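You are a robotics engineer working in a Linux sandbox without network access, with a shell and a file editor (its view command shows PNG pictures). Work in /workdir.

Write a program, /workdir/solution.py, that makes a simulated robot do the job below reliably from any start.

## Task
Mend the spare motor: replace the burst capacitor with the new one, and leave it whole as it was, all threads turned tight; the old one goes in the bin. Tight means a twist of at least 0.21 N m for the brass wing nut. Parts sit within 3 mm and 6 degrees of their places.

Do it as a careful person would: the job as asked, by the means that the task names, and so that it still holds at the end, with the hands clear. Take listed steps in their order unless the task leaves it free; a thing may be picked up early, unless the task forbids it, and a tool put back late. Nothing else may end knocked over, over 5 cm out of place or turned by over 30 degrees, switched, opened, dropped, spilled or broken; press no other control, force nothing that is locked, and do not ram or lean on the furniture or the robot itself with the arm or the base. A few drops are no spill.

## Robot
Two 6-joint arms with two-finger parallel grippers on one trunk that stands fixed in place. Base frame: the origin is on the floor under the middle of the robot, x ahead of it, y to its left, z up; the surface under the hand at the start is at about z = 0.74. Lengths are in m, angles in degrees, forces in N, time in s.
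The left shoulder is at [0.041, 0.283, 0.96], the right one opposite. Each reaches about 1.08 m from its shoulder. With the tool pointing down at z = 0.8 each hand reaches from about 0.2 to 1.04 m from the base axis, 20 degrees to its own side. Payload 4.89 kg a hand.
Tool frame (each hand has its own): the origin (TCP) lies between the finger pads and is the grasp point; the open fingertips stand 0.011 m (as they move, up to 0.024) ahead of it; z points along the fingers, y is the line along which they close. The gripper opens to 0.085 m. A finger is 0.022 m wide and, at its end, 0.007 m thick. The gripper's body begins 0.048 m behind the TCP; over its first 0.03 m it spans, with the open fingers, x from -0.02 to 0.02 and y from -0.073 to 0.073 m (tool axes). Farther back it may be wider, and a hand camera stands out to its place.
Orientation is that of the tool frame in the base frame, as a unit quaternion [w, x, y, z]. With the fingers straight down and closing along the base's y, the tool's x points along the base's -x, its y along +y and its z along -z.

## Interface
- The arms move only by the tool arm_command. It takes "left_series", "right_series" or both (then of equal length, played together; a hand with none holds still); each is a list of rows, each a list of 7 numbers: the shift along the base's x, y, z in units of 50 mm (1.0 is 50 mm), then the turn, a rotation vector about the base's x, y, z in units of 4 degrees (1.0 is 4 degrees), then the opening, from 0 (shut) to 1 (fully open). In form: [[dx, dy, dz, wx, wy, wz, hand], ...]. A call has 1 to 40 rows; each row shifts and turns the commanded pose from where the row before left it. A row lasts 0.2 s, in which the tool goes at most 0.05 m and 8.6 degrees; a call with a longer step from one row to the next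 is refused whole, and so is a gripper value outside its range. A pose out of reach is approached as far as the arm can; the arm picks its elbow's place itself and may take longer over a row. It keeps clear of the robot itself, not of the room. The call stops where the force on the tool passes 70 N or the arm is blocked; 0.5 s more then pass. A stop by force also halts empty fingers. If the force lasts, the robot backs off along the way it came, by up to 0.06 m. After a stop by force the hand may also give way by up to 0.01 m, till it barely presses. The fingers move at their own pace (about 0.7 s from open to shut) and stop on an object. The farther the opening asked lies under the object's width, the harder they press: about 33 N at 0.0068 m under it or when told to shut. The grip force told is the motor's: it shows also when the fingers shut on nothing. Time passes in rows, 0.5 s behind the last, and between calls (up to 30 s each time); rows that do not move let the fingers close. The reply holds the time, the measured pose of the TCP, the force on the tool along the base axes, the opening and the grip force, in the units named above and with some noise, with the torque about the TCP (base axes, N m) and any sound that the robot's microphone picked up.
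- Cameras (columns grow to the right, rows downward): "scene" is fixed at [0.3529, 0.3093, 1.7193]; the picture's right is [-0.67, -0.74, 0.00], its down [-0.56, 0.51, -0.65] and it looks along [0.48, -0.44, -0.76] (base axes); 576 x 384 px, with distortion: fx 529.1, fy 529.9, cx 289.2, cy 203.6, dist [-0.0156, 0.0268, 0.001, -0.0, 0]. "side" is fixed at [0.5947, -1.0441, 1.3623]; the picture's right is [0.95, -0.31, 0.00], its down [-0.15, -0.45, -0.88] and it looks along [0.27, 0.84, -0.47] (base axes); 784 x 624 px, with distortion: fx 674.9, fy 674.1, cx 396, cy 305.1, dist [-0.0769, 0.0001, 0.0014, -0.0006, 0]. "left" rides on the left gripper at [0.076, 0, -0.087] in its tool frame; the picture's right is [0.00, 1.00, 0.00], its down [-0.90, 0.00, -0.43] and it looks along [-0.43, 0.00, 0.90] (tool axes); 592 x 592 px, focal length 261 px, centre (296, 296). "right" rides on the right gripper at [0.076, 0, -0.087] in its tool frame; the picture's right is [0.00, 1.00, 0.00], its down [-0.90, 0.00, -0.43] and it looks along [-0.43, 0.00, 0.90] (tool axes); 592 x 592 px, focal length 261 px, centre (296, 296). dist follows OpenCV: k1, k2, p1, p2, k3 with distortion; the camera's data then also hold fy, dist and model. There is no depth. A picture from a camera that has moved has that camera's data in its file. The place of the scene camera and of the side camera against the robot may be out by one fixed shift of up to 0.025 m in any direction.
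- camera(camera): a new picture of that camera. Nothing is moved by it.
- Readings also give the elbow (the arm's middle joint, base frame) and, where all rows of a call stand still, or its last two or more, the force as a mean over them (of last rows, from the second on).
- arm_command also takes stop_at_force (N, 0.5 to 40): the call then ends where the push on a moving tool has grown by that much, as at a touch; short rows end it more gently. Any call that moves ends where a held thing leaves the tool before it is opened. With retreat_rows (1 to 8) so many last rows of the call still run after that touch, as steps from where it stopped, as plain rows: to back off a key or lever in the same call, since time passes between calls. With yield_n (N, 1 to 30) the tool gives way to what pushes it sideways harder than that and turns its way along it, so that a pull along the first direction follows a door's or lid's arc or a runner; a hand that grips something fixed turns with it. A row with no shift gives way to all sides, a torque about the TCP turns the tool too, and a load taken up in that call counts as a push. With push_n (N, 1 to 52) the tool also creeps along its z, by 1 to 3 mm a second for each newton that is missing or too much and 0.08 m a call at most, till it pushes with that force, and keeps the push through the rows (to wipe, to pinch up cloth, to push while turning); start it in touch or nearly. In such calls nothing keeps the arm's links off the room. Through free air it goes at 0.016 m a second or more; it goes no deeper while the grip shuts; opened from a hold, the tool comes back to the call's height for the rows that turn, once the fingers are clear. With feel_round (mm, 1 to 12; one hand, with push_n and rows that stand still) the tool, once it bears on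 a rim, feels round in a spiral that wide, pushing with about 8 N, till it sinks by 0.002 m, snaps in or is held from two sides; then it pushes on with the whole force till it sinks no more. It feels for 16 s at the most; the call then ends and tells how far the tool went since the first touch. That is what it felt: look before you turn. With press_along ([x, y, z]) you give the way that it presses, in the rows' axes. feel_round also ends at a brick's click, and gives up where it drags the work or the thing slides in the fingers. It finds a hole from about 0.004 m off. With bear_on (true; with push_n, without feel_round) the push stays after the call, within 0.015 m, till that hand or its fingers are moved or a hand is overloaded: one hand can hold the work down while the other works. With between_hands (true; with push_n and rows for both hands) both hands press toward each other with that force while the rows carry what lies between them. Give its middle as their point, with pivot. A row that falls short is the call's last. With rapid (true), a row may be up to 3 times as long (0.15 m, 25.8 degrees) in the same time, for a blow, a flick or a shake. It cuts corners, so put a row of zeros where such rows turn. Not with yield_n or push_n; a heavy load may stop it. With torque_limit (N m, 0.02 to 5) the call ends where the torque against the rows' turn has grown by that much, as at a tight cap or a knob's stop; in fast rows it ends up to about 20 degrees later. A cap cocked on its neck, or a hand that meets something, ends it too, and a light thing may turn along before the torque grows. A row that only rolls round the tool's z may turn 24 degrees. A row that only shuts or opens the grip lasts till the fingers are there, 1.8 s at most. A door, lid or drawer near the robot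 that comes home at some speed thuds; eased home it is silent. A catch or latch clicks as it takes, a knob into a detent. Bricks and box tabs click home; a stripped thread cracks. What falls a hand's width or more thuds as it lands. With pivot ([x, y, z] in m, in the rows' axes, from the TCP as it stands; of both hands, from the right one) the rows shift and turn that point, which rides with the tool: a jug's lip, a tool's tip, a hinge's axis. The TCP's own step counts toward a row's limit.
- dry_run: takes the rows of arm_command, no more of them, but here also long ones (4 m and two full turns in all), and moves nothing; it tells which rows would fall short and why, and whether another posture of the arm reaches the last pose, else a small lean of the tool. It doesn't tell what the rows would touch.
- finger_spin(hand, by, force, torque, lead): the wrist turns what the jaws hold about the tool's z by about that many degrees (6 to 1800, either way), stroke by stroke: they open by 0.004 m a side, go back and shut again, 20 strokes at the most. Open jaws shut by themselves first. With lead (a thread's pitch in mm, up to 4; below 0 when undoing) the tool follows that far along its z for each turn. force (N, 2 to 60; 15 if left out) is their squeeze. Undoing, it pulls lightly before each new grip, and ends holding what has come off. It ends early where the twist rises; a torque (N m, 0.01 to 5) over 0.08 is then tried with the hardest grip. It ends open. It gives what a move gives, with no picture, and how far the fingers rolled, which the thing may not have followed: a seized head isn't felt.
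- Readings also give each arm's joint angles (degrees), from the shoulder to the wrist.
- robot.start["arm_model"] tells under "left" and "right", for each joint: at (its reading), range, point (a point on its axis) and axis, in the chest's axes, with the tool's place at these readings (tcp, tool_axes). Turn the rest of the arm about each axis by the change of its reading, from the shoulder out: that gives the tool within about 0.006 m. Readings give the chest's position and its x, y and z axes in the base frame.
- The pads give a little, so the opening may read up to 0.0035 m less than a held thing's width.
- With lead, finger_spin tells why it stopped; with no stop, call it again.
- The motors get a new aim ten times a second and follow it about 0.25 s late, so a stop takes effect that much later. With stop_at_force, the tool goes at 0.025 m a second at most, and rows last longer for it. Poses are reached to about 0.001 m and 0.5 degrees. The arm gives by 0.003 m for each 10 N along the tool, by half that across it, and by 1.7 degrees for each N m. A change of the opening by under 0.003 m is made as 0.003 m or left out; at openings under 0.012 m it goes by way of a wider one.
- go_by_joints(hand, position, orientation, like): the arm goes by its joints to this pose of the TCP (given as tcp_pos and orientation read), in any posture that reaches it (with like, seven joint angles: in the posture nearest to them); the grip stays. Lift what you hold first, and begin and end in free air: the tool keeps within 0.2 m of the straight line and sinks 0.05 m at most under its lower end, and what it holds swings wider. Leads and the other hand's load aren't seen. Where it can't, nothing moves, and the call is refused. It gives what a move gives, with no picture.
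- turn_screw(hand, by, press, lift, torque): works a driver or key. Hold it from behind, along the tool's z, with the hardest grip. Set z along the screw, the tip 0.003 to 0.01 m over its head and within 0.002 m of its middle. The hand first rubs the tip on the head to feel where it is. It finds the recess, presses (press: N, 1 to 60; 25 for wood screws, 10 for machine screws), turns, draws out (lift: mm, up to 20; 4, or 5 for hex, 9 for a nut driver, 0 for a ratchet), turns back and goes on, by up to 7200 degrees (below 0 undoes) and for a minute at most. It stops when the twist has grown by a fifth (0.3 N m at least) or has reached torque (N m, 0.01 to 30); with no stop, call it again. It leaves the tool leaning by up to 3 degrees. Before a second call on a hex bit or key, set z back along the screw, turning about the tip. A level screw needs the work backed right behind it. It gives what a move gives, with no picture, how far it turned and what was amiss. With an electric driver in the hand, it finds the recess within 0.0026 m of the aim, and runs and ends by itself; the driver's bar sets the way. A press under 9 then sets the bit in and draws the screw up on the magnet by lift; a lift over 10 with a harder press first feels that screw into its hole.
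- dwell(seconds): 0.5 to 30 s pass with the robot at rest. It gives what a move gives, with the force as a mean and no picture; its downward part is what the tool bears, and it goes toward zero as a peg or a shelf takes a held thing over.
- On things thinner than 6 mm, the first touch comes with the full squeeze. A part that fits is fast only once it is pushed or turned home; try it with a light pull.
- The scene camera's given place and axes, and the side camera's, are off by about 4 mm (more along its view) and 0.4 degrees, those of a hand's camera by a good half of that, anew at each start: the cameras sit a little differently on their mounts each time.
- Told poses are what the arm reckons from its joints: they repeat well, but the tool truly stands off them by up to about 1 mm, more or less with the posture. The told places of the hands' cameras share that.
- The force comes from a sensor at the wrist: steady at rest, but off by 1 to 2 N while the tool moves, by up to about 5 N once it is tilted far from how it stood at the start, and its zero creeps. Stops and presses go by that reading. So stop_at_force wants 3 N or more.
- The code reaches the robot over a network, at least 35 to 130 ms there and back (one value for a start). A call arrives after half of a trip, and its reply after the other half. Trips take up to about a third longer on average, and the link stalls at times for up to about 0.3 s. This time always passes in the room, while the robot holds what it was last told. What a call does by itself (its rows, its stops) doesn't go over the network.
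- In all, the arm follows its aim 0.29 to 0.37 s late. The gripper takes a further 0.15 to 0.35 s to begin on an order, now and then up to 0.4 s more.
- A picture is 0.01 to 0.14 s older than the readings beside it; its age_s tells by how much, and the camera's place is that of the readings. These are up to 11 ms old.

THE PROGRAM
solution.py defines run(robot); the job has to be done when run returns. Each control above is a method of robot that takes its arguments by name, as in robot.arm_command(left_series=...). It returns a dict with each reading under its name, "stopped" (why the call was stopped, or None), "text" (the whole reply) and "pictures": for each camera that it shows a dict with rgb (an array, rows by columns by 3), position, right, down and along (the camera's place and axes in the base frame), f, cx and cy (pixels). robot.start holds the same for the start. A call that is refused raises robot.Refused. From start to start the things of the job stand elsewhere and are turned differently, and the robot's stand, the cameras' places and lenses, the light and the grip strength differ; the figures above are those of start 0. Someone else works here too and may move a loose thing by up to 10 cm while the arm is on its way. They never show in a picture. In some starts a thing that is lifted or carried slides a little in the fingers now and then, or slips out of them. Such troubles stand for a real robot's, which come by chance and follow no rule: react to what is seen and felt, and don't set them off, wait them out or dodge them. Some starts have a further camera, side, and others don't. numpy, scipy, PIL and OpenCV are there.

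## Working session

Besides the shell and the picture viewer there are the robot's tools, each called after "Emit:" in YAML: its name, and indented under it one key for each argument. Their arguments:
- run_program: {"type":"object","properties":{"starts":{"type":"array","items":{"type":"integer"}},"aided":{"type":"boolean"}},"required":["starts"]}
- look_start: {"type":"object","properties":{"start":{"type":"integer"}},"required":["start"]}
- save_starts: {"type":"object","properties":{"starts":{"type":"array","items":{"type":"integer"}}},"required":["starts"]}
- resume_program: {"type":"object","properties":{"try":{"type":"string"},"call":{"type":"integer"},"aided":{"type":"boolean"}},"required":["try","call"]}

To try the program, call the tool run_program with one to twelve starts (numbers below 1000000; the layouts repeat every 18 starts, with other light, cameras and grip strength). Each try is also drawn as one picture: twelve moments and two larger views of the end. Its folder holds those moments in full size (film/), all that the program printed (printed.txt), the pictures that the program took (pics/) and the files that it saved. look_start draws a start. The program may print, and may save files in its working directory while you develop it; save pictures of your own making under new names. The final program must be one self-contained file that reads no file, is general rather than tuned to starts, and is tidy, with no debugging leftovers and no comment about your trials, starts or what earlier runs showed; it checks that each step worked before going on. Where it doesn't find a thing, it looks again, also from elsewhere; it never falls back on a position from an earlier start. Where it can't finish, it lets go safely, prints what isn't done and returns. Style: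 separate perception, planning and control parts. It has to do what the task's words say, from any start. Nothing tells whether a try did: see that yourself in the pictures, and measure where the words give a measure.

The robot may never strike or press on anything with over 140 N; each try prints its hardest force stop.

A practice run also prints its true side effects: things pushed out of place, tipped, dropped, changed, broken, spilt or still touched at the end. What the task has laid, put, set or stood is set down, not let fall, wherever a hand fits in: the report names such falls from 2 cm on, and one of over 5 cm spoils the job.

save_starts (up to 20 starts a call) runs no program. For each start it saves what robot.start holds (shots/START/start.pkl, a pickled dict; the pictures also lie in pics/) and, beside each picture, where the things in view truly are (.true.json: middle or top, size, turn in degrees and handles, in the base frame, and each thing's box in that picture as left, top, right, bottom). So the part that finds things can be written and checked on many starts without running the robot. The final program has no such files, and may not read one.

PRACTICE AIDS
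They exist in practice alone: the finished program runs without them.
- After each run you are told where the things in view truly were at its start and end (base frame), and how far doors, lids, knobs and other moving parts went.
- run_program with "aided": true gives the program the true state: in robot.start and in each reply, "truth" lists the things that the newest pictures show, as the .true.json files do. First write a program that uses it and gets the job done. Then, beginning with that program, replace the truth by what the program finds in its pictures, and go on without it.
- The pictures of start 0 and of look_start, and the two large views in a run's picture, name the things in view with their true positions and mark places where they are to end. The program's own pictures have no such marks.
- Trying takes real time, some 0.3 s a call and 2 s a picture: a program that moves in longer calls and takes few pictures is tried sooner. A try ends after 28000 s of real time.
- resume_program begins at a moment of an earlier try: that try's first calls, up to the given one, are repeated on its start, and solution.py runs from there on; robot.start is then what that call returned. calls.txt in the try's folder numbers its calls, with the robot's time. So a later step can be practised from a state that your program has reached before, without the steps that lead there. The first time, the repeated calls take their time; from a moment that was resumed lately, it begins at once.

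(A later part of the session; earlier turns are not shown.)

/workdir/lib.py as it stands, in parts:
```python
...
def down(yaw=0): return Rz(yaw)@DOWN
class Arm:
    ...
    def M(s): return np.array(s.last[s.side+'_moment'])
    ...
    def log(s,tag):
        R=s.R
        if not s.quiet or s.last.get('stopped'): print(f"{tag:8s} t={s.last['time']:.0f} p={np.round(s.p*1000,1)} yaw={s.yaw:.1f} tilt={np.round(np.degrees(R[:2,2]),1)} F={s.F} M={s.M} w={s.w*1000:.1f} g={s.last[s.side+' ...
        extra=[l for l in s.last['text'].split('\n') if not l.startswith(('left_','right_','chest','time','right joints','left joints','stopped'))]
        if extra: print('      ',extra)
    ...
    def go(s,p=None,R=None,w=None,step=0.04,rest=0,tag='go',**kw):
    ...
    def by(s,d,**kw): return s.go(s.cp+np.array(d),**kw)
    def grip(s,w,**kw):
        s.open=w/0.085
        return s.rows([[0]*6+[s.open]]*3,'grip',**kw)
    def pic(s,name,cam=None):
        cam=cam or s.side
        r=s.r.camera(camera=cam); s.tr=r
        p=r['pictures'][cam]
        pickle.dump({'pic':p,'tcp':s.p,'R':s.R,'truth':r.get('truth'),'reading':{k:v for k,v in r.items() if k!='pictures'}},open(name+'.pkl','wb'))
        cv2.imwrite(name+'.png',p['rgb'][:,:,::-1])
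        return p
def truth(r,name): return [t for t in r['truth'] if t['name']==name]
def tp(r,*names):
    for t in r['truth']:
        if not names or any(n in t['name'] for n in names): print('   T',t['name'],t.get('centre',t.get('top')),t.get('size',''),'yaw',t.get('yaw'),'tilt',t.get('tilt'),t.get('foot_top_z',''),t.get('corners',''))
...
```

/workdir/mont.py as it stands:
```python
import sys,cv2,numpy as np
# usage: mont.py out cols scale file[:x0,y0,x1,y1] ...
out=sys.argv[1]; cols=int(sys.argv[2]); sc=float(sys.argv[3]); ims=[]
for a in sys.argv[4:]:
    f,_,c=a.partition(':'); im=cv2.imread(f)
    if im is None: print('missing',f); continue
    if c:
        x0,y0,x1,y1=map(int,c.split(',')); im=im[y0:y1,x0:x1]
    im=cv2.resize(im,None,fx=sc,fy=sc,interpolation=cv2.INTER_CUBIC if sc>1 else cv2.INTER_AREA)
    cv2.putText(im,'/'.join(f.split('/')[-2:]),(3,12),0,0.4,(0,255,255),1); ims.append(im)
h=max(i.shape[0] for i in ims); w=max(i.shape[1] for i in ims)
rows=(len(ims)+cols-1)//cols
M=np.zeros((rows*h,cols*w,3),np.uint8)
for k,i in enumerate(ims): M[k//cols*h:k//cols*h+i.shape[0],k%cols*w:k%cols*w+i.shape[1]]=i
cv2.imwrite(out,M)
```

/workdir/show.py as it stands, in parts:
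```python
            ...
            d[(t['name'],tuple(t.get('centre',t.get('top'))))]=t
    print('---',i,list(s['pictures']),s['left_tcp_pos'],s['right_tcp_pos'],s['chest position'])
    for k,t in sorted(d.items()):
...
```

View /workdir/v/a.png

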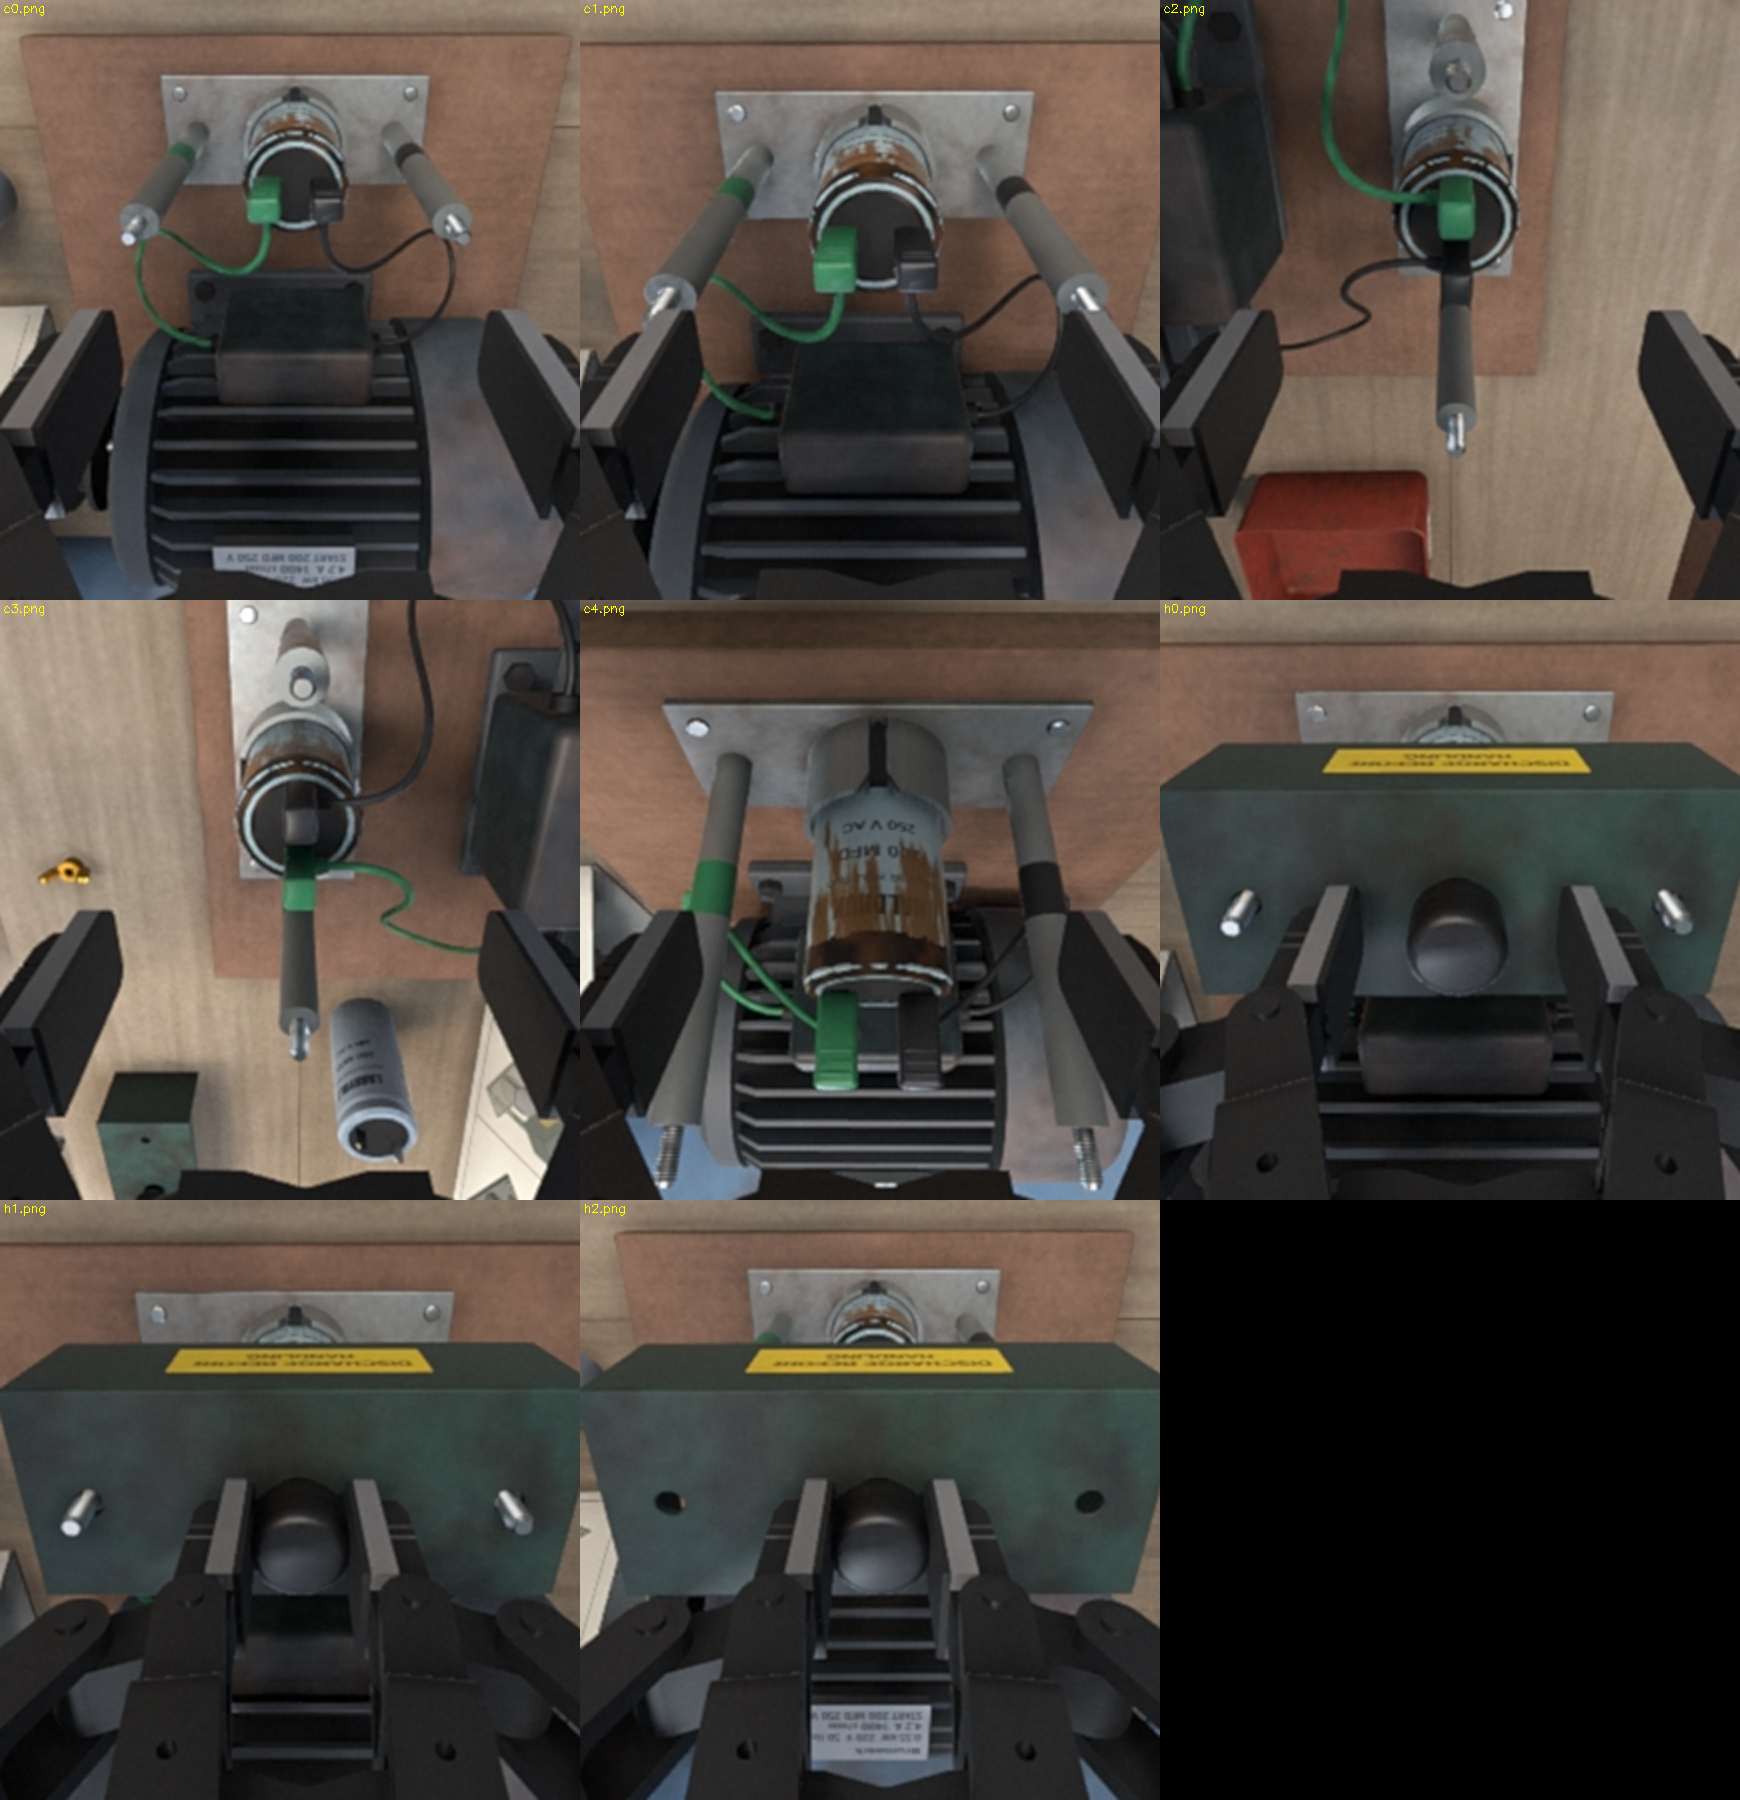

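```bash
cd /workdir; cat > e5.py <<'E'
def unplug(a,H,sg,name):
    t=np.array([H[0]+0.0005,H[1]+sg*0.012-0.001])
    a.go([t[0],t[1],0.95],down(-sg*90),w=0.03)
    a.go([t[0],t[1],0.889],step=0.01,rest=1); a.pic(name+'0')
    a.grip(0); a.pic(name+'1')
    for k in range(8):
        a.by([0,0,0.003],rest=2)
    tp(a.last,name)
    a.by([0,0,0.03]); a.pic(name+'2'); tp(a.tr,name)
    a.go([H[0]+0.035,H[1]+sg*0.03,0.94]); tp(a.last,name)
    a.go([H[0]+0.035,H[1]+sg*0.11,0.93]); tp(a.last,name)
    a.go([H[0]+0.02,H[1]+sg*0.11,0.81]); tp(a.last,name); a.pic(name+'3')
    a.by([0,0,-0.03],stop_at_force=3,step=0.003)
    a.grip(0.03); tp(a.last,name); a.by([0,0,0.05],step=0.01); a.pic(name+'4'); tp(a.tr,name)
    a.by([0,0,0.12]); a.go(R=down(0))
def run(robot):
    a=Arm(robot,'right')
    H=np.array([0.755,-0.05])
    unplug(a,H,-1,'green')
    unplug(a,H,1,'black')
    a.go([H[0],H[1],0.95],down(0),w=0.085); a.pic('c0');tp(a.tr,'term','lead')
    a.go([H[0],H[1],0.92],down(0),w=0.085); a.pic('c1'); a.pic('s','side')
E
cat lib.py e5.py > solution.py
```

```text
(no output)
```

Emit:
resume_program:
  try: "005_start4"
  call: 182
  aided: true

```text
start 4: the program ran to its end; ended at 399 s after 55 calls; force stops 0; side effects: none; picture: runs/006_start4/film.png
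truly, at the start (base frame, m): new capacitor middle [0.8, -0.256, 0.789], turned -29.0 degrees; green terminal hood middle [0.755, -0.05, 0.881], turned -90.0 degrees; brass wing nut middle [0.755, 0.006, 0.9], turned -90.0 degrees; brass wing nut middle [0.755, -0.106, 0.9], turned -90.0 degrees; burst capacitor middle [0.753, -0.05, 0.813], turned -90.0 degrees; scrap tray top [0.838, 0.278, 0.744], turned -89.0 degrees; green motor lead middle [0.81, -0.105, 0.829]; black motor lead middle [0.81, 0.004, 0.829]
truly, at the end (base frame, m): new capacitor middle [0.8, -0.256, 0.789], turned -29.0 degrees; green terminal hood middle [0.65, -0.38, 0.773], turned -90.0 degrees; black push-on terminal middle [0.764, 0.06, 0.772], turned -91.0 degrees; green push-on terminal middle [0.765, -0.159, 0.772], turned -89.0 degrees; brass wing nut middle [0.619, -0.129, 0.749], turned -179.0 degrees; brass wing nut middle [0.619, -0.2, 0.749], turned -21.0 degrees; burst capacitor middle [0.753, -0.05, 0.813], turned -89.0 degrees; scrap tray top [0.838, 0.278, 0.744], turned -89.0 degrees; green motor lead middle [0.83, -0.132, 0.796]; black motor lead middle [0.829, 0.034, 0.795]; bin middle [0.838, 0.278, 0.765], turned -89.0 degrees
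061, 0.901]]
go       t=387 p=[774.3  59.6 810.7] yaw=-90.2 tilt=[ 0.1 -0.1] F=[ 0.3 -1.   0.5] M=[0.14 0.03 0.  ] w=10.0 g=32.2 
   T black push-on terminal [0.774, 0.061, 0.787] [0.012, 0.01, 0.026] yaw -90.0 tilt 0 [0.774, 0.8] 
   T black motor lead [0.834, 0.031, 0.789]  yaw None tilt None  [[0.845, -0.01, 0.84], [0.858, 0.009, 0.787], [0.815, 0.07, 0.777], [0.783, 0.061, 0.781]]
go       t=388 p=[774.4  59.5 805.2] yaw=-90.3 tilt=[ 0.1 -0.1] F=[-0.1 -0.6  0.2] M=[ 0.1  -0.02  0.  ] w=10.0 g=32.9 stopped in row 4 (right hand): the force on the tool changed by as much as was asked; the commanded pose now lies on the row's line, as far along as the tool got
grip     t=390 p=[774.4  59.6 805.3] yaw=-90.2 tilt=[ 0.1 -0.1] F=[ 0.1 -0.7  0.2] M=[0.1  0.01 0.  ] w=30.0 g=0.1 
   T black push-on terminal [0.77, 0.061, 0.774] [0.012, 0.01, 0.026] yaw -91.0 tilt 27 [0.76, 0.788] 
   T black motor lead [0.834, 0.032, 0.79]  yaw None tilt None  [[0.845, -0.01, 0.84], [0.857, 0.009, 0.787], [0.811, 0.07, 0.779], [0.78, 0.061, 0.773]]
go       t=392 p=[774.1  59.5 855.3] yaw=-90.2 tilt=[ 0.1 -0.1] F=[ 0.6 -0.5 -0.2] M=[0.07 0.07 0.  ] w=30.0 g=0.1 
   T black push-on terminal [0.765, 0.06, 0.773] [0.012, 0.01, 0.026] yaw -91.0 tilt 45 [0.76, 0.785] 
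   T black motor lead [0.831, 0.033, 0.794]  yaw None tilt None  [[0.845, -0.01, 0.84], [0.857, 0.013, 0.793], [0.81, 0.069, 0.787], [0.776, 0.06, 0.775]]
go       t=393 p=[774.1  59.3 975. ] yaw=-90.2 tilt=[ 0.1 -0.1] F=[ 0.8 -1.1 -0.3] M=[ 0.16  0.1  -0.01] w=30.0 g=0.2 
go       t=396 p=[774.1  59.3 975. ] yaw=0.3 tilt=[0.1 0. ] F=[-0.3 -0.4  0.1] M=[ 0.06 -0.05  0.  ] w=30.0 g=0.0 
go       t=398 p=[754.2 -49.5 950. ] yaw=0.3 tilt=[ 0.1 -0.1] F=[0.  0.1 0.3] M=[ 0.   -0.01  0.  ] w=85.3 g=0.2 
   T green terminal hood [0.65, -0.38, 0.773] [0.148, 0.064, 0.066] yaw -90.0 tilt 0 [0.74, 0.806] 
   T black push-on terminal [0.764, 0.06, 0.772] [0.012, 0.01, 0.026] yaw -91.0 tilt 51 [0.76, 0.784] 
   T green push-on terminal [0.765, -0.159, 0.772] [0.012, 0.01, 0.026] yaw -89.0 tilt 53 [0.76, 0.784] 
   T green motor lead [0.83, -0.132, 0.796]  yaw None tilt None  [[0.807, -0.168, 0.791], [0.859, -0.113, 0.794], [0.845, -0.09, 0.84], [0.775, -0.159, 0.775]]
   T black motor lead [0.829, 0.034, 0.795]  yaw None tilt None  [[0.845, -0.01, 0.84], [0.857, 0.015, 0.793], [0.807, 0.07, 0.79], [0.774, 0.06, 0.775]]
go       t=399 p=[754.7 -49.8 919.8] yaw=0.3 tilt=[ 0.1 -0.1] F=[ 0.3 -0.9 -0.1] M=[0.13 0.02 0.  ] w=85.3 g=0.0
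```

```bash
cd /workdir; cut -c1-190 runs/006*/printed.txt; cd runs/006*; python3 ../../mont.py ../../v/a.png 4 1.5 green{0,1,2,3,4}.png:150,180,440,480 black{1,2,3,4}.png:150,180,440,480 c{0,1}.png:150,180,440,480 s.png:200,150,490,450
```

```text
go       t=336 p=[755.7 -61.8 949.7] yaw=90.2 tilt=[-0.2 -0.5] F=[ 0.1 -0.3  0.4] M=[ 0.05  0.02 -0.01] w=30.0 g=0.0 
go       t=338 p=[755.7 -62.3 889.5] yaw=89.8 tilt=[-0.2 -0.5] F=[-0.1  0.1  0.1] M=[-0.02 -0.03  0.  ] w=30.0 g=0.1 
grip     t=340 p=[755.5 -62.3 889.6] yaw=90.0 tilt=[-0.2 -0.5] F=[-1.  -0.4  0.1] M=[0.05 0.04 0.01] w=10.0 g=33.0 
go       t=341 p=[755.5 -62.3 889.6] yaw=90.0 tilt=[-0.2 -0.5] F=[-0.3 -0.2 -7.9] M=[ 0.09 -0.05  0.01] w=10.0 g=32.3 
go       t=343 p=[756.  -62.3 894.2] yaw=89.8 tilt=[-0.2 -0.5] F=[ 0.1 -0.2  0.1] M=[0.03 0.   0.  ] w=10.0 g=32.9 
       ['heard: pop']
go       t=345 p=[755.9 -62.3 897.7] yaw=89.8 tilt=[-0.2 -0.5] F=[ 0.6 -0.5  0.3] M=[ 0.06  0.08 -0.01] w=10.0 g=33.3 
go       t=347 p=[756.1 -62.4 901.1] yaw=89.8 tilt=[-0.2 -0.5] F=[ 0.4 -0.4 -0.2] M=[ 0.05  0.05 -0.01] w=10.0 g=32.9 
go       t=348 p=[756.  -62.4 904.2] yaw=89.8 tilt=[-0.2 -0.5] F=[ 0.1 -0.5 -0.2] M=[ 0.07  0.02 -0.02] w=10.0 g=32.8 
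go       t=349 p=[755.9 -62.5 907.2] yaw=89.8 tilt=[-0.2 -0.5] F=[ 0.  -0.3 -0.1] M=[ 0.05  0.   -0.01] w=10.0 g=33.3 
go       t=350 p=[755.9 -62.5 910.1] yaw=89.8 tilt=[-0.2 -0.5] F=[0.  0.  0.2] M=[ 0.01  0.01 -0.01] w=10.0 g=32.9 
go       t=351 p=[756.1 -62.5 913. ] yaw=89.8 tilt=[-0.2 -0.5] F=[ 0.  -0.2  0. ] M=[0.03 0.   0.  ] w=10.0 g=32.9 
   T green terminal hood [0.65, -0.38, 0.773] [0.148, 0.064, 0.066] yaw -90.0 tilt 0 [0.74, 0.806] 
   T green push-on terminal [0.755, -0.063, 0.889] [0.012, 0.01, 0.026] yaw -90.0 tilt 0 [0.876, 0.902] 
   T green motor lead [0.807, -0.103, 0.842]  yaw None tilt None  [[0.825, -0.132, 0.816], [0.845, -0.09, 0.84], [0.764, -0.063, 0.883], [0.764, -0.063, 0.883]]
go       t=352 p=[756.  -62.4 942.4] yaw=89.8 tilt=[-0.2 -0.5] F=[ 0.5  0.  -0.4] M=[-0.01  0.07  0.  ] w=10.0 g=32.6 
   T green terminal hood [0.65, -0.38, 0.773] [0.148, 0.064, 0.066] yaw -90.0 tilt 0 [0.74, 0.806] 
   T green push-on terminal [0.756, -0.063, 0.919] [0.012, 0.01, 0.026] yaw -90.0 tilt 0 [0.906, 0.932] 
   T green motor lead [0.804, -0.099, 0.86]  yaw None tilt None  [[0.83, -0.125, 0.828], [0.845, -0.09, 0.84], [0.765, -0.063, 0.913], [0.765, -0.063, 0.913]]
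go       t=353 p=[790.1 -79.  939.9] yaw=90.0 tilt=[-0.1 -0.4] F=[-0.1 -0.4  0.3] M=[ 0.08 -0.01 -0.01] w=10.0 g=32.8 
   T green terminal hood [0.65, -0.38, 0.773] [0.148, 0.064, 0.066] yaw -90.0 tilt 0 [0.74, 0.806] 
   T green push-on terminal [0.79, -0.079, 0.916] [0.012, 0.01, 0.026] yaw -90.0 tilt 0 [0.903, 0.929] 
   T green motor lead [0.818, -0.108, 0.857]  yaw None tilt None  [[0.834, -0.126, 0.827], [0.845, -0.09, 0.84], [0.799, -0.079, 0.91], [0.797, -0.125, 0.825]]
go       t=354 p=[ 790.5 -159.6  930.3] yaw=89.8 tilt=[-0.  -0.3] F=[ 0.1 -0.6 -0.2] M=[0.09 0.02 0.  ] w=10.0 g=33.1 
   T green terminal hood [0.65, -0.38, 0.773] [0.148, 0.064, 0.066] yaw -90.0 tilt 0 [0.74, 0.806] 
   T green push-on terminal [0.79, -0.159, 0.906] [0.012, 0.01, 0.026] yaw -90.0 tilt 0 [0.893, 0.919] 
   T green motor lead [0.825, -0.145, 0.847]  yaw None tilt None  [[0.829, -0.166, 0.882], [0.845, -0.09, 0.84], [0.845, -0.09, 0.84], [0.799, -0.159, 0.9]]
go       t=356 p=[ 775.5 -159.3  810. ] yaw=90.0 tilt=[ 0.  -0.5] F=[ 0.3 -0.2  0.1] M=[0.03 0.05 0.01] w=10.0 g=32.7 
   T green terminal hood [0.65, -0.38, 0.773] [0.148, 0.064, 0.066] yaw -90.0 tilt 0 [0.74, 0.806] 
   T green push-on terminal [0.775, -0.159, 0.786] [0.012, 0.01, 0.026] yaw -90.0 tilt 0 [0.773, 0.799] 
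   T green motor lead [0.834, -0.129, 0.789]  yaw None tilt None  [[0.816, -0.168, 0.776], [0.856, -0.109, 0.793], [0.845, -0.09, 0.84], [0.784, -0.159, 0.78]]
go       t=357 p=[ 775.7 -159.3  805.5] yaw=90.0 tilt=[-0.1 -0.4] F=[-0.1 -1.3  0.7] M=[ 0.18 -0.01  0.01] w=10.0 g=33.0 stopped in row 4 (right hand): the force on the tool changed by as mu
grip     t=359 p=[ 775.7 -159.4  805.6] yaw=90.0 tilt=[-0.1 -0.4] F=[-0.2 -1.   0.5] M=[ 0.14 -0.03  0.  ] w=30.0 g=0.1 
   T green terminal hood [0.65, -0.38, 0.773] [0.148, 0.064, 0.066] yaw -90.0 tilt 0 [0.74, 0.806] 
   T green push-on terminal [0.771, -0.16, 0.775] [0.012, 0.01, 0.026] yaw -89.0 tilt 28 [0.76, 0.789] 
   T green motor lead [0.833, -0.129, 0.791]  yaw None tilt None  [[0.813, -0.169, 0.779], [0.857, -0.108, 0.795], [0.845, -0.09, 0.84], [0.782, -0.16, 0.773]]
go       t=361 p=[ 775.2 -159.5  855.4] yaw=90.0 tilt=[-0.1 -0.4] F=[ 0.7 -0.2 -0.3] M=[ 0.02  0.08 -0.02] w=30.0 g=0.2 
   T green terminal hood [0.65, -0.38, 0.773] [0.148, 0.064, 0.066] yaw -90.0 tilt 0 [0.74, 0.806] 
   T green push-on terminal [0.766, -0.159, 0.772] [0.012, 0.01, 0.026] yaw -88.0 tilt 48 [0.76, 0.785] 
   T green motor lead [0.831, -0.131, 0.795]  yaw None tilt None  [[0.804, -0.167, 0.791], [0.859, -0.111, 0.795], [0.845, -0.09, 0.84], [0.777, -0.158, 0.775]]
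go       t=362 p=[ 775.2 -159.5  975.4] yaw=89.8 tilt=[-0.  -0.3] F=[ 0.4 -0.5 -0.5] M=[0.07 0.03 0.  ] w=30.0 g=0.0 
go       t=365 p=[ 775.2 -159.2  975.3] yaw=-0.5 tilt=[0.  0.1] F=[ 0.  -0.2  0.4] M=[0.02 0.   0.  ] w=30.0 g=0.0 
go       t=368 p=[754.7 -39.  950. ] yaw=-90.3 tilt=[ 0.1 -0.1] F=[ 0.2 -0.9  0.7] M=[ 0.13  0.04 -0.01] w=30.0 g=0.0 
go       t=370 p=[754.8 -39.6 889.1] yaw=-90.2 tilt=[ 0.1 -0.1] F=[ 0.3 -0.3  0.9] M=[0.05 0.02 0.  ] w=30.0 g=0.1 
grip     t=372 p=[755.3 -39.6 889.1] yaw=-90.2 tilt=[ 0.2 -0.1] F=[3.  0.2 0.8] M=[0.   0.02 0.01] w=10.0 g=32.8 
go       t=374 p=[755.3 -39.6 889.1] yaw=-90.2 tilt=[ 0.1 -0.1] F=[ 4.6 -0.5 -4.7] M=[-0.01 -0.03  0.04] w=10.0 g=32.9 
go       t=375 p=[754.8 -38.8 894.9] yaw=-90.2 tilt=[ 0.1 -0.1] F=[ 0.3 -0.5 -0.3] M=[ 0.05 -0.01 -0.01] w=10.0 g=33.1 
       ['heard: pop']
go       t=376 p=[754.5 -39.  898. ] yaw=-90.2 tilt=[ 0.1 -0.1] F=[-0.2 -0.3 -0.2] M=[ 0.04 -0.04 -0.01] w=10.0 g=32.7 
go       t=377 p=[754.6 -39.  901.3] yaw=-90.2 tilt=[ 0.1 -0.1] F=[ 0.4 -0.3 -0.2] M=[ 0.04  0.05 -0.02] w=10.0 g=32.8 
go       t=378 p=[754.7 -38.9 904.1] yaw=-90.2 tilt=[ 0.1 -0.1] F=[ 0.  -0.6  0. ] M=[ 0.09 -0.02 -0.01] w=10.0 g=33.0 
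go       t=380 p=[754.7 -39.2 907.1] yaw=-90.2 tilt=[ 0.1 -0.1] F=[ 0.2 -0.4  0.1] M=[ 0.06  0.02 -0.01] w=10.0 g=32.9 
go       t=381 p=[754.5 -38.9 910.3] yaw=-90.2 tilt=[ 0.1 -0.1] F=[-0.1 -0.4  0.3] M=[ 0.07 -0.02  0.  ] w=10.0 g=32.7 
go       t=382 p=[754.7 -38.9 913.4] yaw=-90.2 tilt=[ 0.1 -0.1] F=[ 0.4 -0.4 -0.4] M=[0.06 0.04 0.  ] w=10.0 g=32.5 
   T black push-on terminal [0.754, -0.038, 0.89] [0.012, 0.01, 0.026] yaw -90.0 tilt 0 [0.877, 0.903] 
   T black motor lead [0.806, 0.002, 0.842]  yaw None tilt None  [[0.763, -0.038, 0.884], [0.845, -0.01, 0.84], [0.825, 0.031, 0.816], [0.763, -0.038, 0.884]]
go       t=383 p=[754.6 -39.2 942.9] yaw=-90.2 tilt=[-0.  -0.2] F=[ 0.4 -0.2  0.2] M=[0.03 0.04 0.01] w=10.0 g=32.7 
   T black push-on terminal [0.754, -0.038, 0.919] [0.012, 0.01, 0.026] yaw -90.0 tilt 0 [0.906, 0.933] 
   T black motor lead [0.803, -0.001, 0.86]  yaw None tilt None  [[0.763, -0.038, 0.914], [0.845, -0.01, 0.84], [0.83, 0.024, 0.829], [0.763, -0.038, 0.914]]
go       t=384 p=[788.8 -20.6 940.3] yaw=-90.2 tilt=[-0.  -0.2] F=[ 0.  -0.5 -0.5] M=[0.08 0.   0.  ] w=10.0 g=32.8 
   T black push-on terminal [0.788, -0.019, 0.917] [0.012, 0.01, 0.026] yaw -90.0 tilt 0 [0.904, 0.93] 
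   T black motor lead [0.818, 0.008, 0.857]  yaw None tilt None  [[0.797, -0.019, 0.911], [0.845, -0.01, 0.84], [0.834, 0.026, 0.827], [0.797, 0.026, 0.825]]
go       t=386 p=[788.6  60.1 930.2] yaw=-90.2 tilt=[ 0.1 -0.1] F=[-0.3 -0.3 -0.1] M=[ 0.04 -0.05  0.  ] w=10.0 g=33.0 
   T black push-on terminal [0.788, 0.061, 0.907] [0.012, 0.01, 0.026] yaw -90.0 tilt 0 [0.894, 0.92] 
   T black motor lead [0.824, 0.046, 0.847]  yaw None tilt None  [[0.845, -0.01, 0.84], [0.845, -0.01, 0.84], [0.828, 0.068, 0.882], [0.797, 0.061, 0.901]]
go       t=387 p=[774.3  59.6 810.7] yaw=-90.2 tilt=[ 0.1 -0.1] F=[ 0.3 -1.   0.5] M=[0.14 0.03 0.  ] w=10.0 g=32.2 
   T black push-on terminal [0.774, 0.061, 0.787] [0.012, 0.01, 0.026] yaw -90.0 tilt 0 [0.774, 0.8] 
   T black motor lead [0.834, 0.031, 0.789]  yaw None tilt None  [[0.845, -0.01, 0.84], [0.858, 0.009, 0.787], [0.815, 0.07, 0.777], [0.783, 0.061, 0.781]]
go       t=388 p=[774.4  59.5 805.2] yaw=-90.3 tilt=[ 0.1 -0.1] F=[-0.1 -0.6  0.2] M=[ 0.1  -0.02  0.  ] w=10.0 g=32.9 stopped in row 4 (right hand): the force on the tool changed by as much
grip     t=390 p=[774.4  59.6 805.3] yaw=-90.2 tilt=[ 0.1 -0.1] F=[ 0.1 -0.7  0.2] M=[0.1  0.01 0.  ] w=30.0 g=0.1 
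   T black push-on terminal [0.77, 0.061, 0.774] [0.012, 0.01, 0.026] yaw -91.0 tilt 27 [0.76, 0.788] 
   T black motor lead [0.834, 0.032, 0.79]  yaw None tilt None  [[0.845, -0.01, 0.84], [0.857, 0.009, 0.787], [0.811, 0.07, 0.779], [0.78, 0.061, 0.773]]
go       t=392 p=[774.1  59.5 855.3] yaw=-90.2 tilt=[ 0.1 -0.1] F=[ 0.6 -0.5 -0.2] M=[0.07 0.07 0.  ] w=30.0 g=0.1 
   T black push-on terminal [0.765, 0.06, 0.773] [0.012, 0.01, 0.026] yaw -91.0 tilt 45 [0.76, 0.785] 
   T black motor lead [0.831, 0.033, 0.794]  yaw None tilt None  [[0.845, -0.01, 0.84], [0.857, 0.013, 0.793], [0.81, 0.069, 0.787], [0.776, 0.06, 0.775]]
go       t=393 p=[774.1  59.3 975. ] yaw=-90.2 tilt=[ 0.1 -0.1] F=[ 0.8 -1.1 -0.3] M=[ 0.16  0.1  -0.01] w=30.0 g=0.2 
go       t=396 p=[774.1  59.3 975. ] yaw=0.3 tilt=[0.1 0. ] F=[-0.3 -0.4  0.1] M=[ 0.06 -0.05  0.  ] w=30.0 g=0.0 
go       t=398 p=[754.2 -49.5 950. ] yaw=0.3 tilt=[ 0.1 -0.1] F=[0.  0.1 0.3] M=[ 0.   -0.01  0.  ] w=85.3 g=0.2 
   T green terminal hood [0.65, -0.38, 0.773] [0.148, 0.064, 0.066] yaw -90.0 tilt 0 [0.74, 0.806] 
   T black push-on terminal [0.764, 0.06, 0.772] [0.012, 0.01, 0.026] yaw -91.0 tilt 51 [0.76, 0.784] 
   T green push-on terminal [0.765, -0.159, 0.772] [0.012, 0.01, 0.026] yaw -89.0 tilt 53 [0.76, 0.784] 
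   T green motor lead [0.83, -0.132, 0.796]  yaw None tilt None  [[0.807, -0.168, 0.791], [0.859, -0.113, 0.794], [0.845, -0.09, 0.84], [0.775, -0.159, 0.775]]
   T black motor lead [0.829, 0.034, 0.795]  yaw None tilt None  [[0.845, -0.01, 0.84], [0.857, 0.015, 0.793], [0.807, 0.07, 0.79], [0.774, 0.06, 0.775]]
go       t=399 p=[754.7 -49.8 919.8] yaw=0.3 tilt=[ 0.1 -0.1] F=[ 0.3 -0.9 -0.1] M=[0.13 0.02 0.  ] w=85.3 g=0.0 
```

View /workdir/v/a.png

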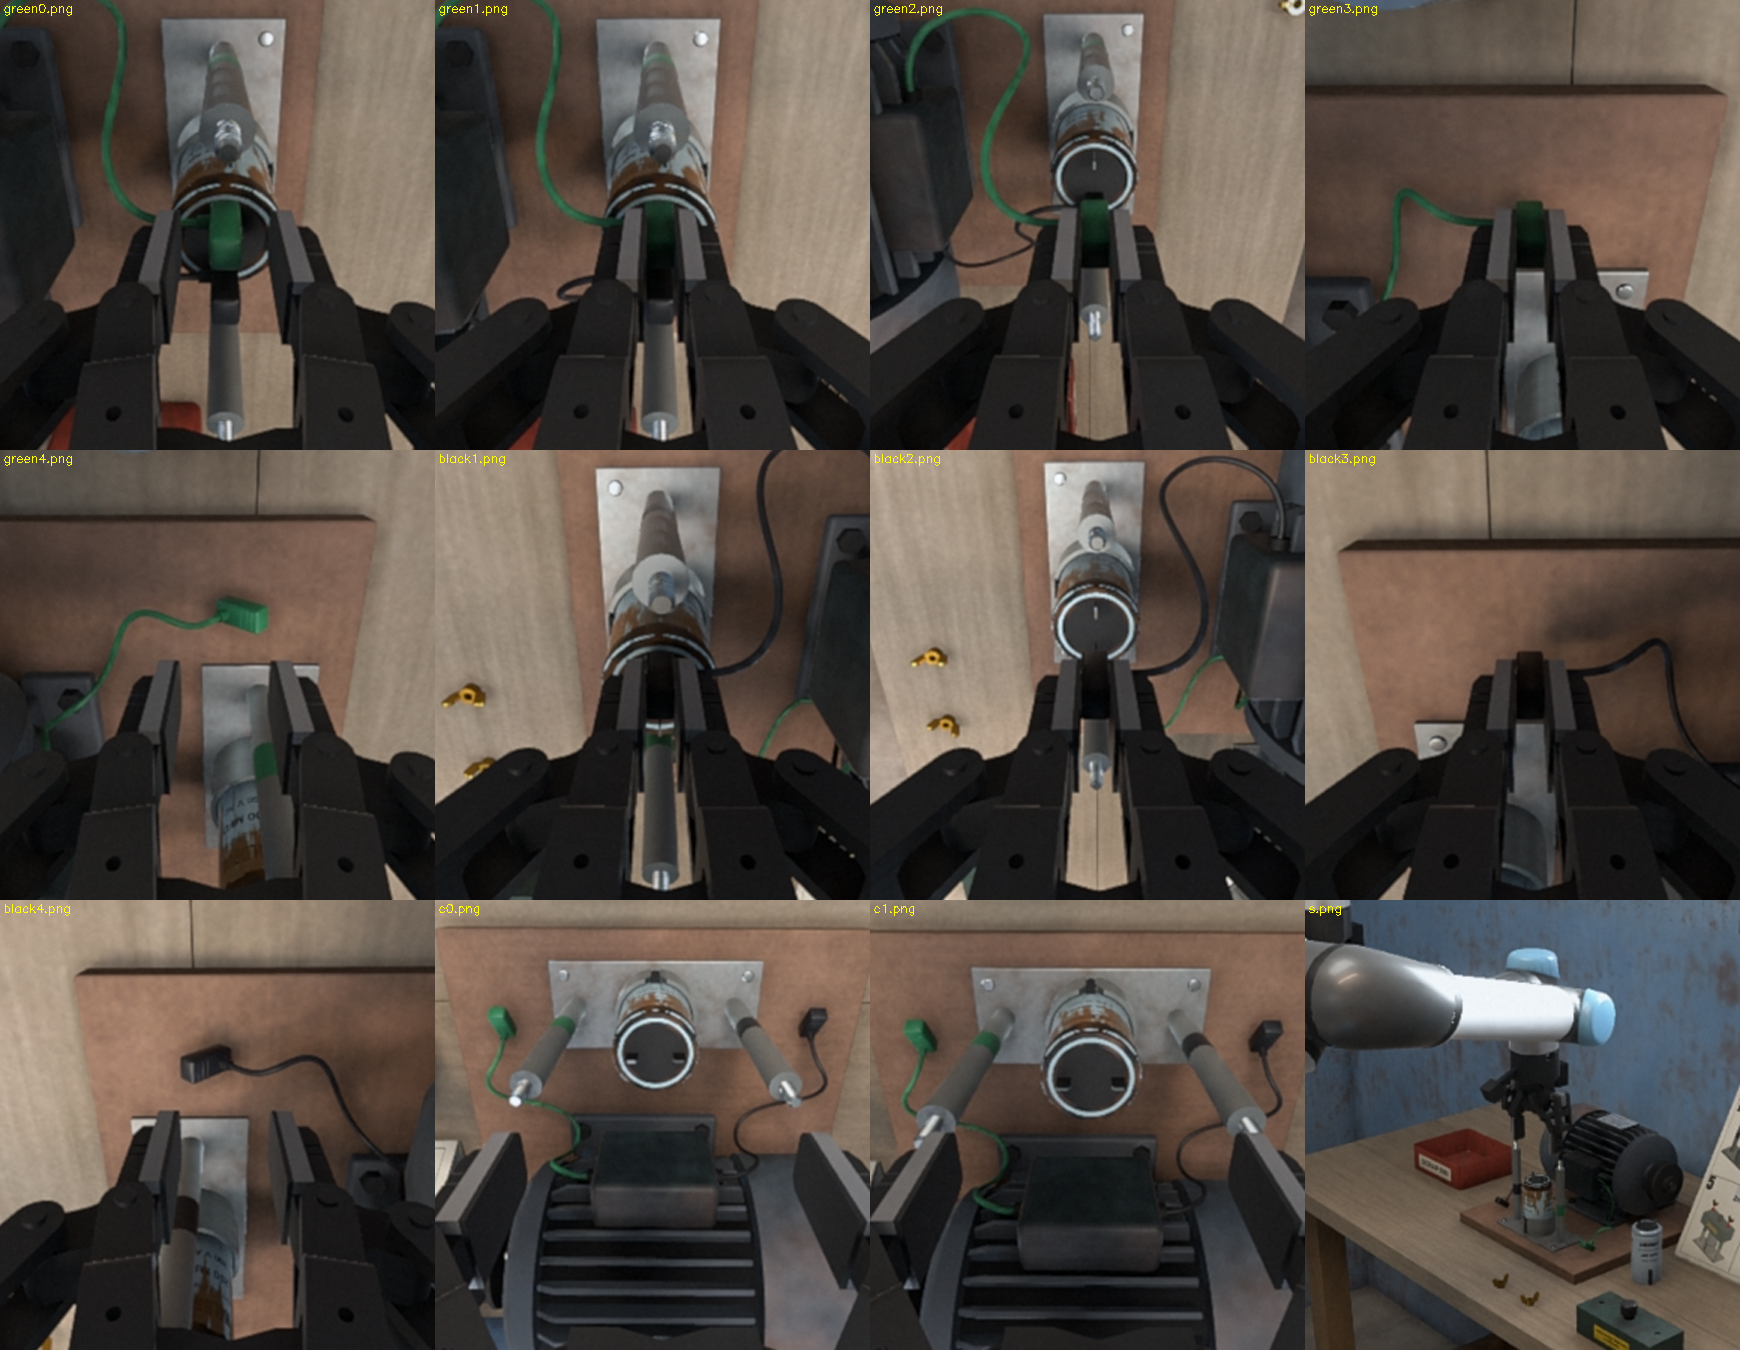

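```bash
cd /workdir; cat > geo.py <<'E'
import numpy as np, cv2, pickle
np.set_printoptions(suppress=True,precision=4,linewidth=200)
def load(f): return pickle.load(open(f,'rb'))
def axes(p): return np.array([p['right'],p['down'],p['along']])
def proj(p,X):
    X=np.atleast_2d(X); c=(X-p['position'])@axes(p).T
    x=c[:,:2]/c[:,2:]
    if 'dist' in p:
        k1,k2,p1,p2,k3=p['dist']; r2=(x**2).sum(1)[:,None]; a,b=x[:,:1],x[:,1:]
        x=x*(1+k1*r2+k2*r2**2+k3*r2**3)+np.hstack([2*p1*a*b+p2*(r2+2*a*a),p1*(r2+2*b*b)+2*p2*a*b])
    return x*[p['f'],p.get('fy',p['f'])]+[p['cx'],p['cy']]
def ray(p,uv):
    uv=np.atleast_2d(np.array(uv,float)); x=(uv-[p['cx'],p['cy']])/[p['f'],p.get('fy',p['f'])]
    return np.c_[x,np.ones(len(x))]@axes(p)
def onz(p,uv,z):
    d=ray(p,uv); return p['position']+d*((z-p['position'][2])/d[:,2:])
def tri(*obs):
    A=np.zeros((3,3));b=np.zeros(3)
    for p,uv in obs:
        d=ray(p,uv)[0];d/=np.linalg.norm(d);M=np.eye(3)-np.outer(d,d);A+=M;b+=M@p['position']
    return np.linalg.solve(A,b)
def ortho(p,o,ex,ey,w,h,res):
    u,v=np.meshgrid((np.arange(w)-w/2+.5)*res,(np.arange(h)-h/2+.5)*res)
    X=np.array(o)+u.reshape(-1,1)*np.array(ex)+v.reshape(-1,1)*np.array(ey)
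    m=proj(p,X).astype(np.float32).reshape(h,w,2)
    return cv2.remap(p['rgb'],m[...,0],m[...,1],cv2.INTER_CUBIC)[:,:,::-1].copy()
def grid(im,res,step=0.02):
    h,w=im.shape[:2]; o=im.copy()
    for k in range(-30,31):
        x=int(w/2+k*step/res); y=int(h/2+k*step/res)
        cv2.line(o,(x,0),(x,h),(0,255,255),1); cv2.line(o,(0,y),(w,y),(0,255,255),1)
        cv2.putText(im,str(int(round(k*step*1000))),(x+1,10),0,0.35,(0,255,255)); cv2.putText(im,str(int(round(k*step*1000))),(1,y-1),0,0.35,(0,255,255))
    return cv2.addWeighted(im,0.8,o,0.2,0)
E
python3 - <<'E'
from geo import *
s=load('shots/0/start.pkl'); t=np.array(s['right_tcp_pos'])
a=grid(ortho(s['pictures']['side'],t,[1,0,0],[0,0,-1],500,700,0.0006),0.0006)
s=load('shots/3/start.pkl'); t=np.array(s['left_tcp_pos'])
b=grid(ortho(s['pictures']['side'],t,[0,-1,0],[0,0,-1],500,700,0.0006),0.0006)
d=load('runs/005_start4/c0.pkl')
c=grid(ortho(d['pic'],[0.755,-0.05,0.76],[0,1,0],[1,0,0],700,700,0.0006),0.0006)
cv2.imwrite('v/a.png',np.hstack([a,b,c]))
E
```

```text
(no output)
```

View /workdir/v/a.png

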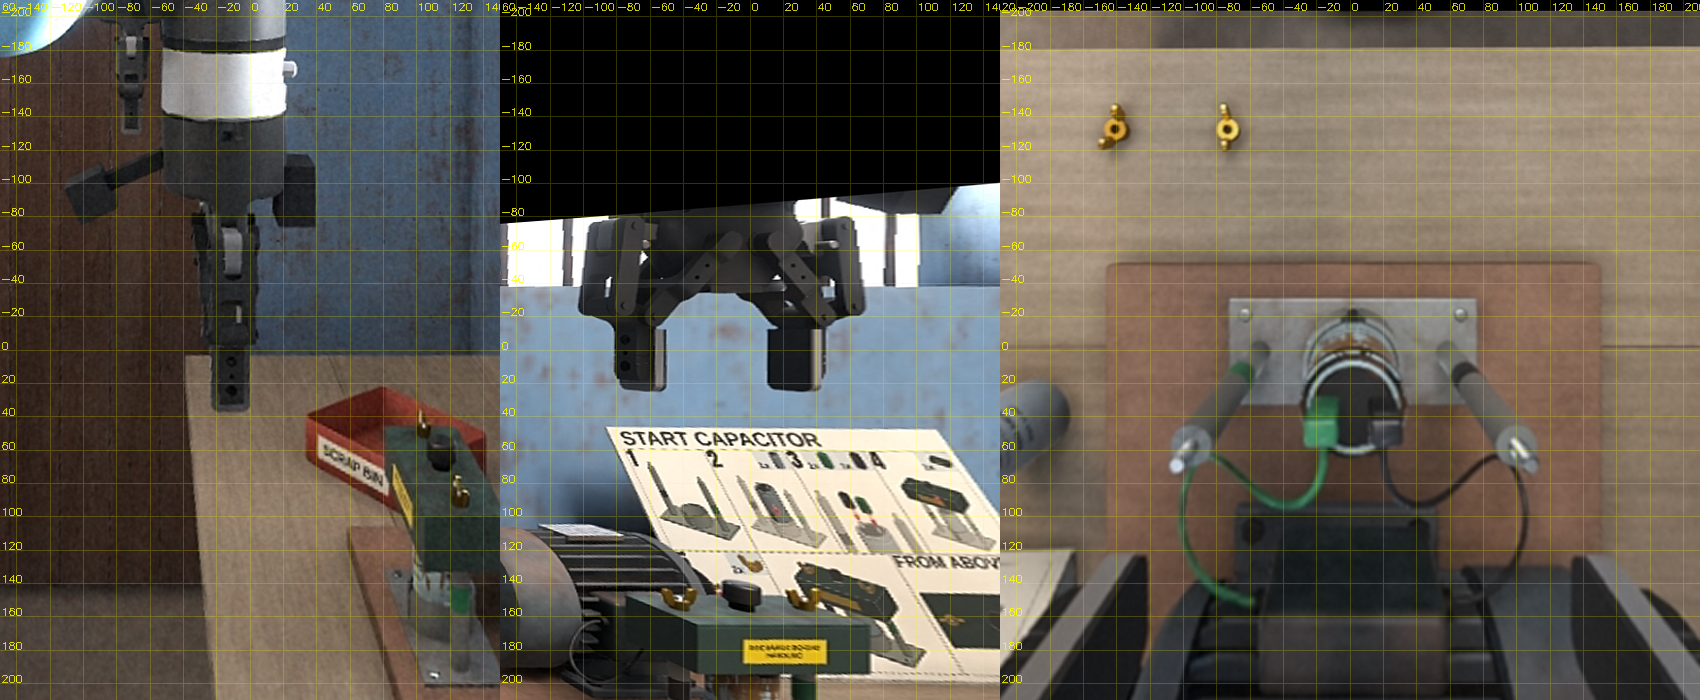

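```bash
cd /workdir; sed -n '183,204p' runs/006*/calls.txt | tr '\n' ';'; wc -l runs/006*/calls.txt
```

```text
183 335.8 s arm_command;184 338.0 s arm_command;185 338.1 s camera;186 339.9 s arm_command;187 340.0 s camera;188 341.2 s arm_command;189 343.3 s arm_command;190 345.3 s arm_command;191 346.6 s arm_command;192 347.8 s arm_command;193 349.0 s arm_command;194 350.2 s arm_command;195 351.4 s arm_command;196 352.3 s arm_command;197 352.3 s camera;198 353.2 s arm_command;199 354.4 s arm_command;200 355.8 s arm_command;201 355.9 s camera;202 357.3 s arm_command;203 358.9 s arm_command;204 360.7 s arm_command;237 runs/006_start4/calls.txt
```

```bash
cd /workdir; cat > e6.py <<'E'
def run(robot):
    a=Arm(robot,'right'); a.quiet=True
    H=np.array([0.755,-0.05])
    def st():
        t=truth(a.last,'green push-on terminal')
        return (np.round((np.array(t[0]['centre'])-[*a.p[:2],0])*1000),t[0]['yaw'],t[0]['tilt']) if t else None
    for (x,y,yaw) in [(0.035,-0.127,90),(0.02,-0.127,90),(0.0,-0.127,90),(-0.02,-0.127,90),(-0.035,-0.127,90),(-0.02,-0.127,120),(0.0,-0.127,120),(0.02,-0.127,120),(0.035,-0.127,120),(0.02,-0.135,60),(0.0,-0.135,60),(0.03,-0.135,90)]:
        a.go([H[0]+x,H[1]+y,a.cp[2]],down(yaw))
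        a.go([H[0]+x,H[1]+y,0.802])
        a.by([0,0,-0.012],stop_at_force=3,step=0.002); z=a.p[2]
        a.grip(0.018); s1=st()
        a.last=robot.dwell(seconds=5); s2=st(); a.pic(f'p{x}_{y}_{yaw}')
        a.grip(0); s3=st()
        print(x,y,yaw,z,s1,s2,s3,a.w,truth(a.last,'green motor lead')[0]['corners'])
        a.by([0,0,0.02])
E
sed -i "s/if not s.quiet or s.last.get('stopped'): print/if not s.quiet: print/; s/s.last.get('stopped') or '')/(s.last.get('stopped') or '')[:70])/" lib.py
cat lib.py e6.py > solution.py
```

```text
(no output)
```

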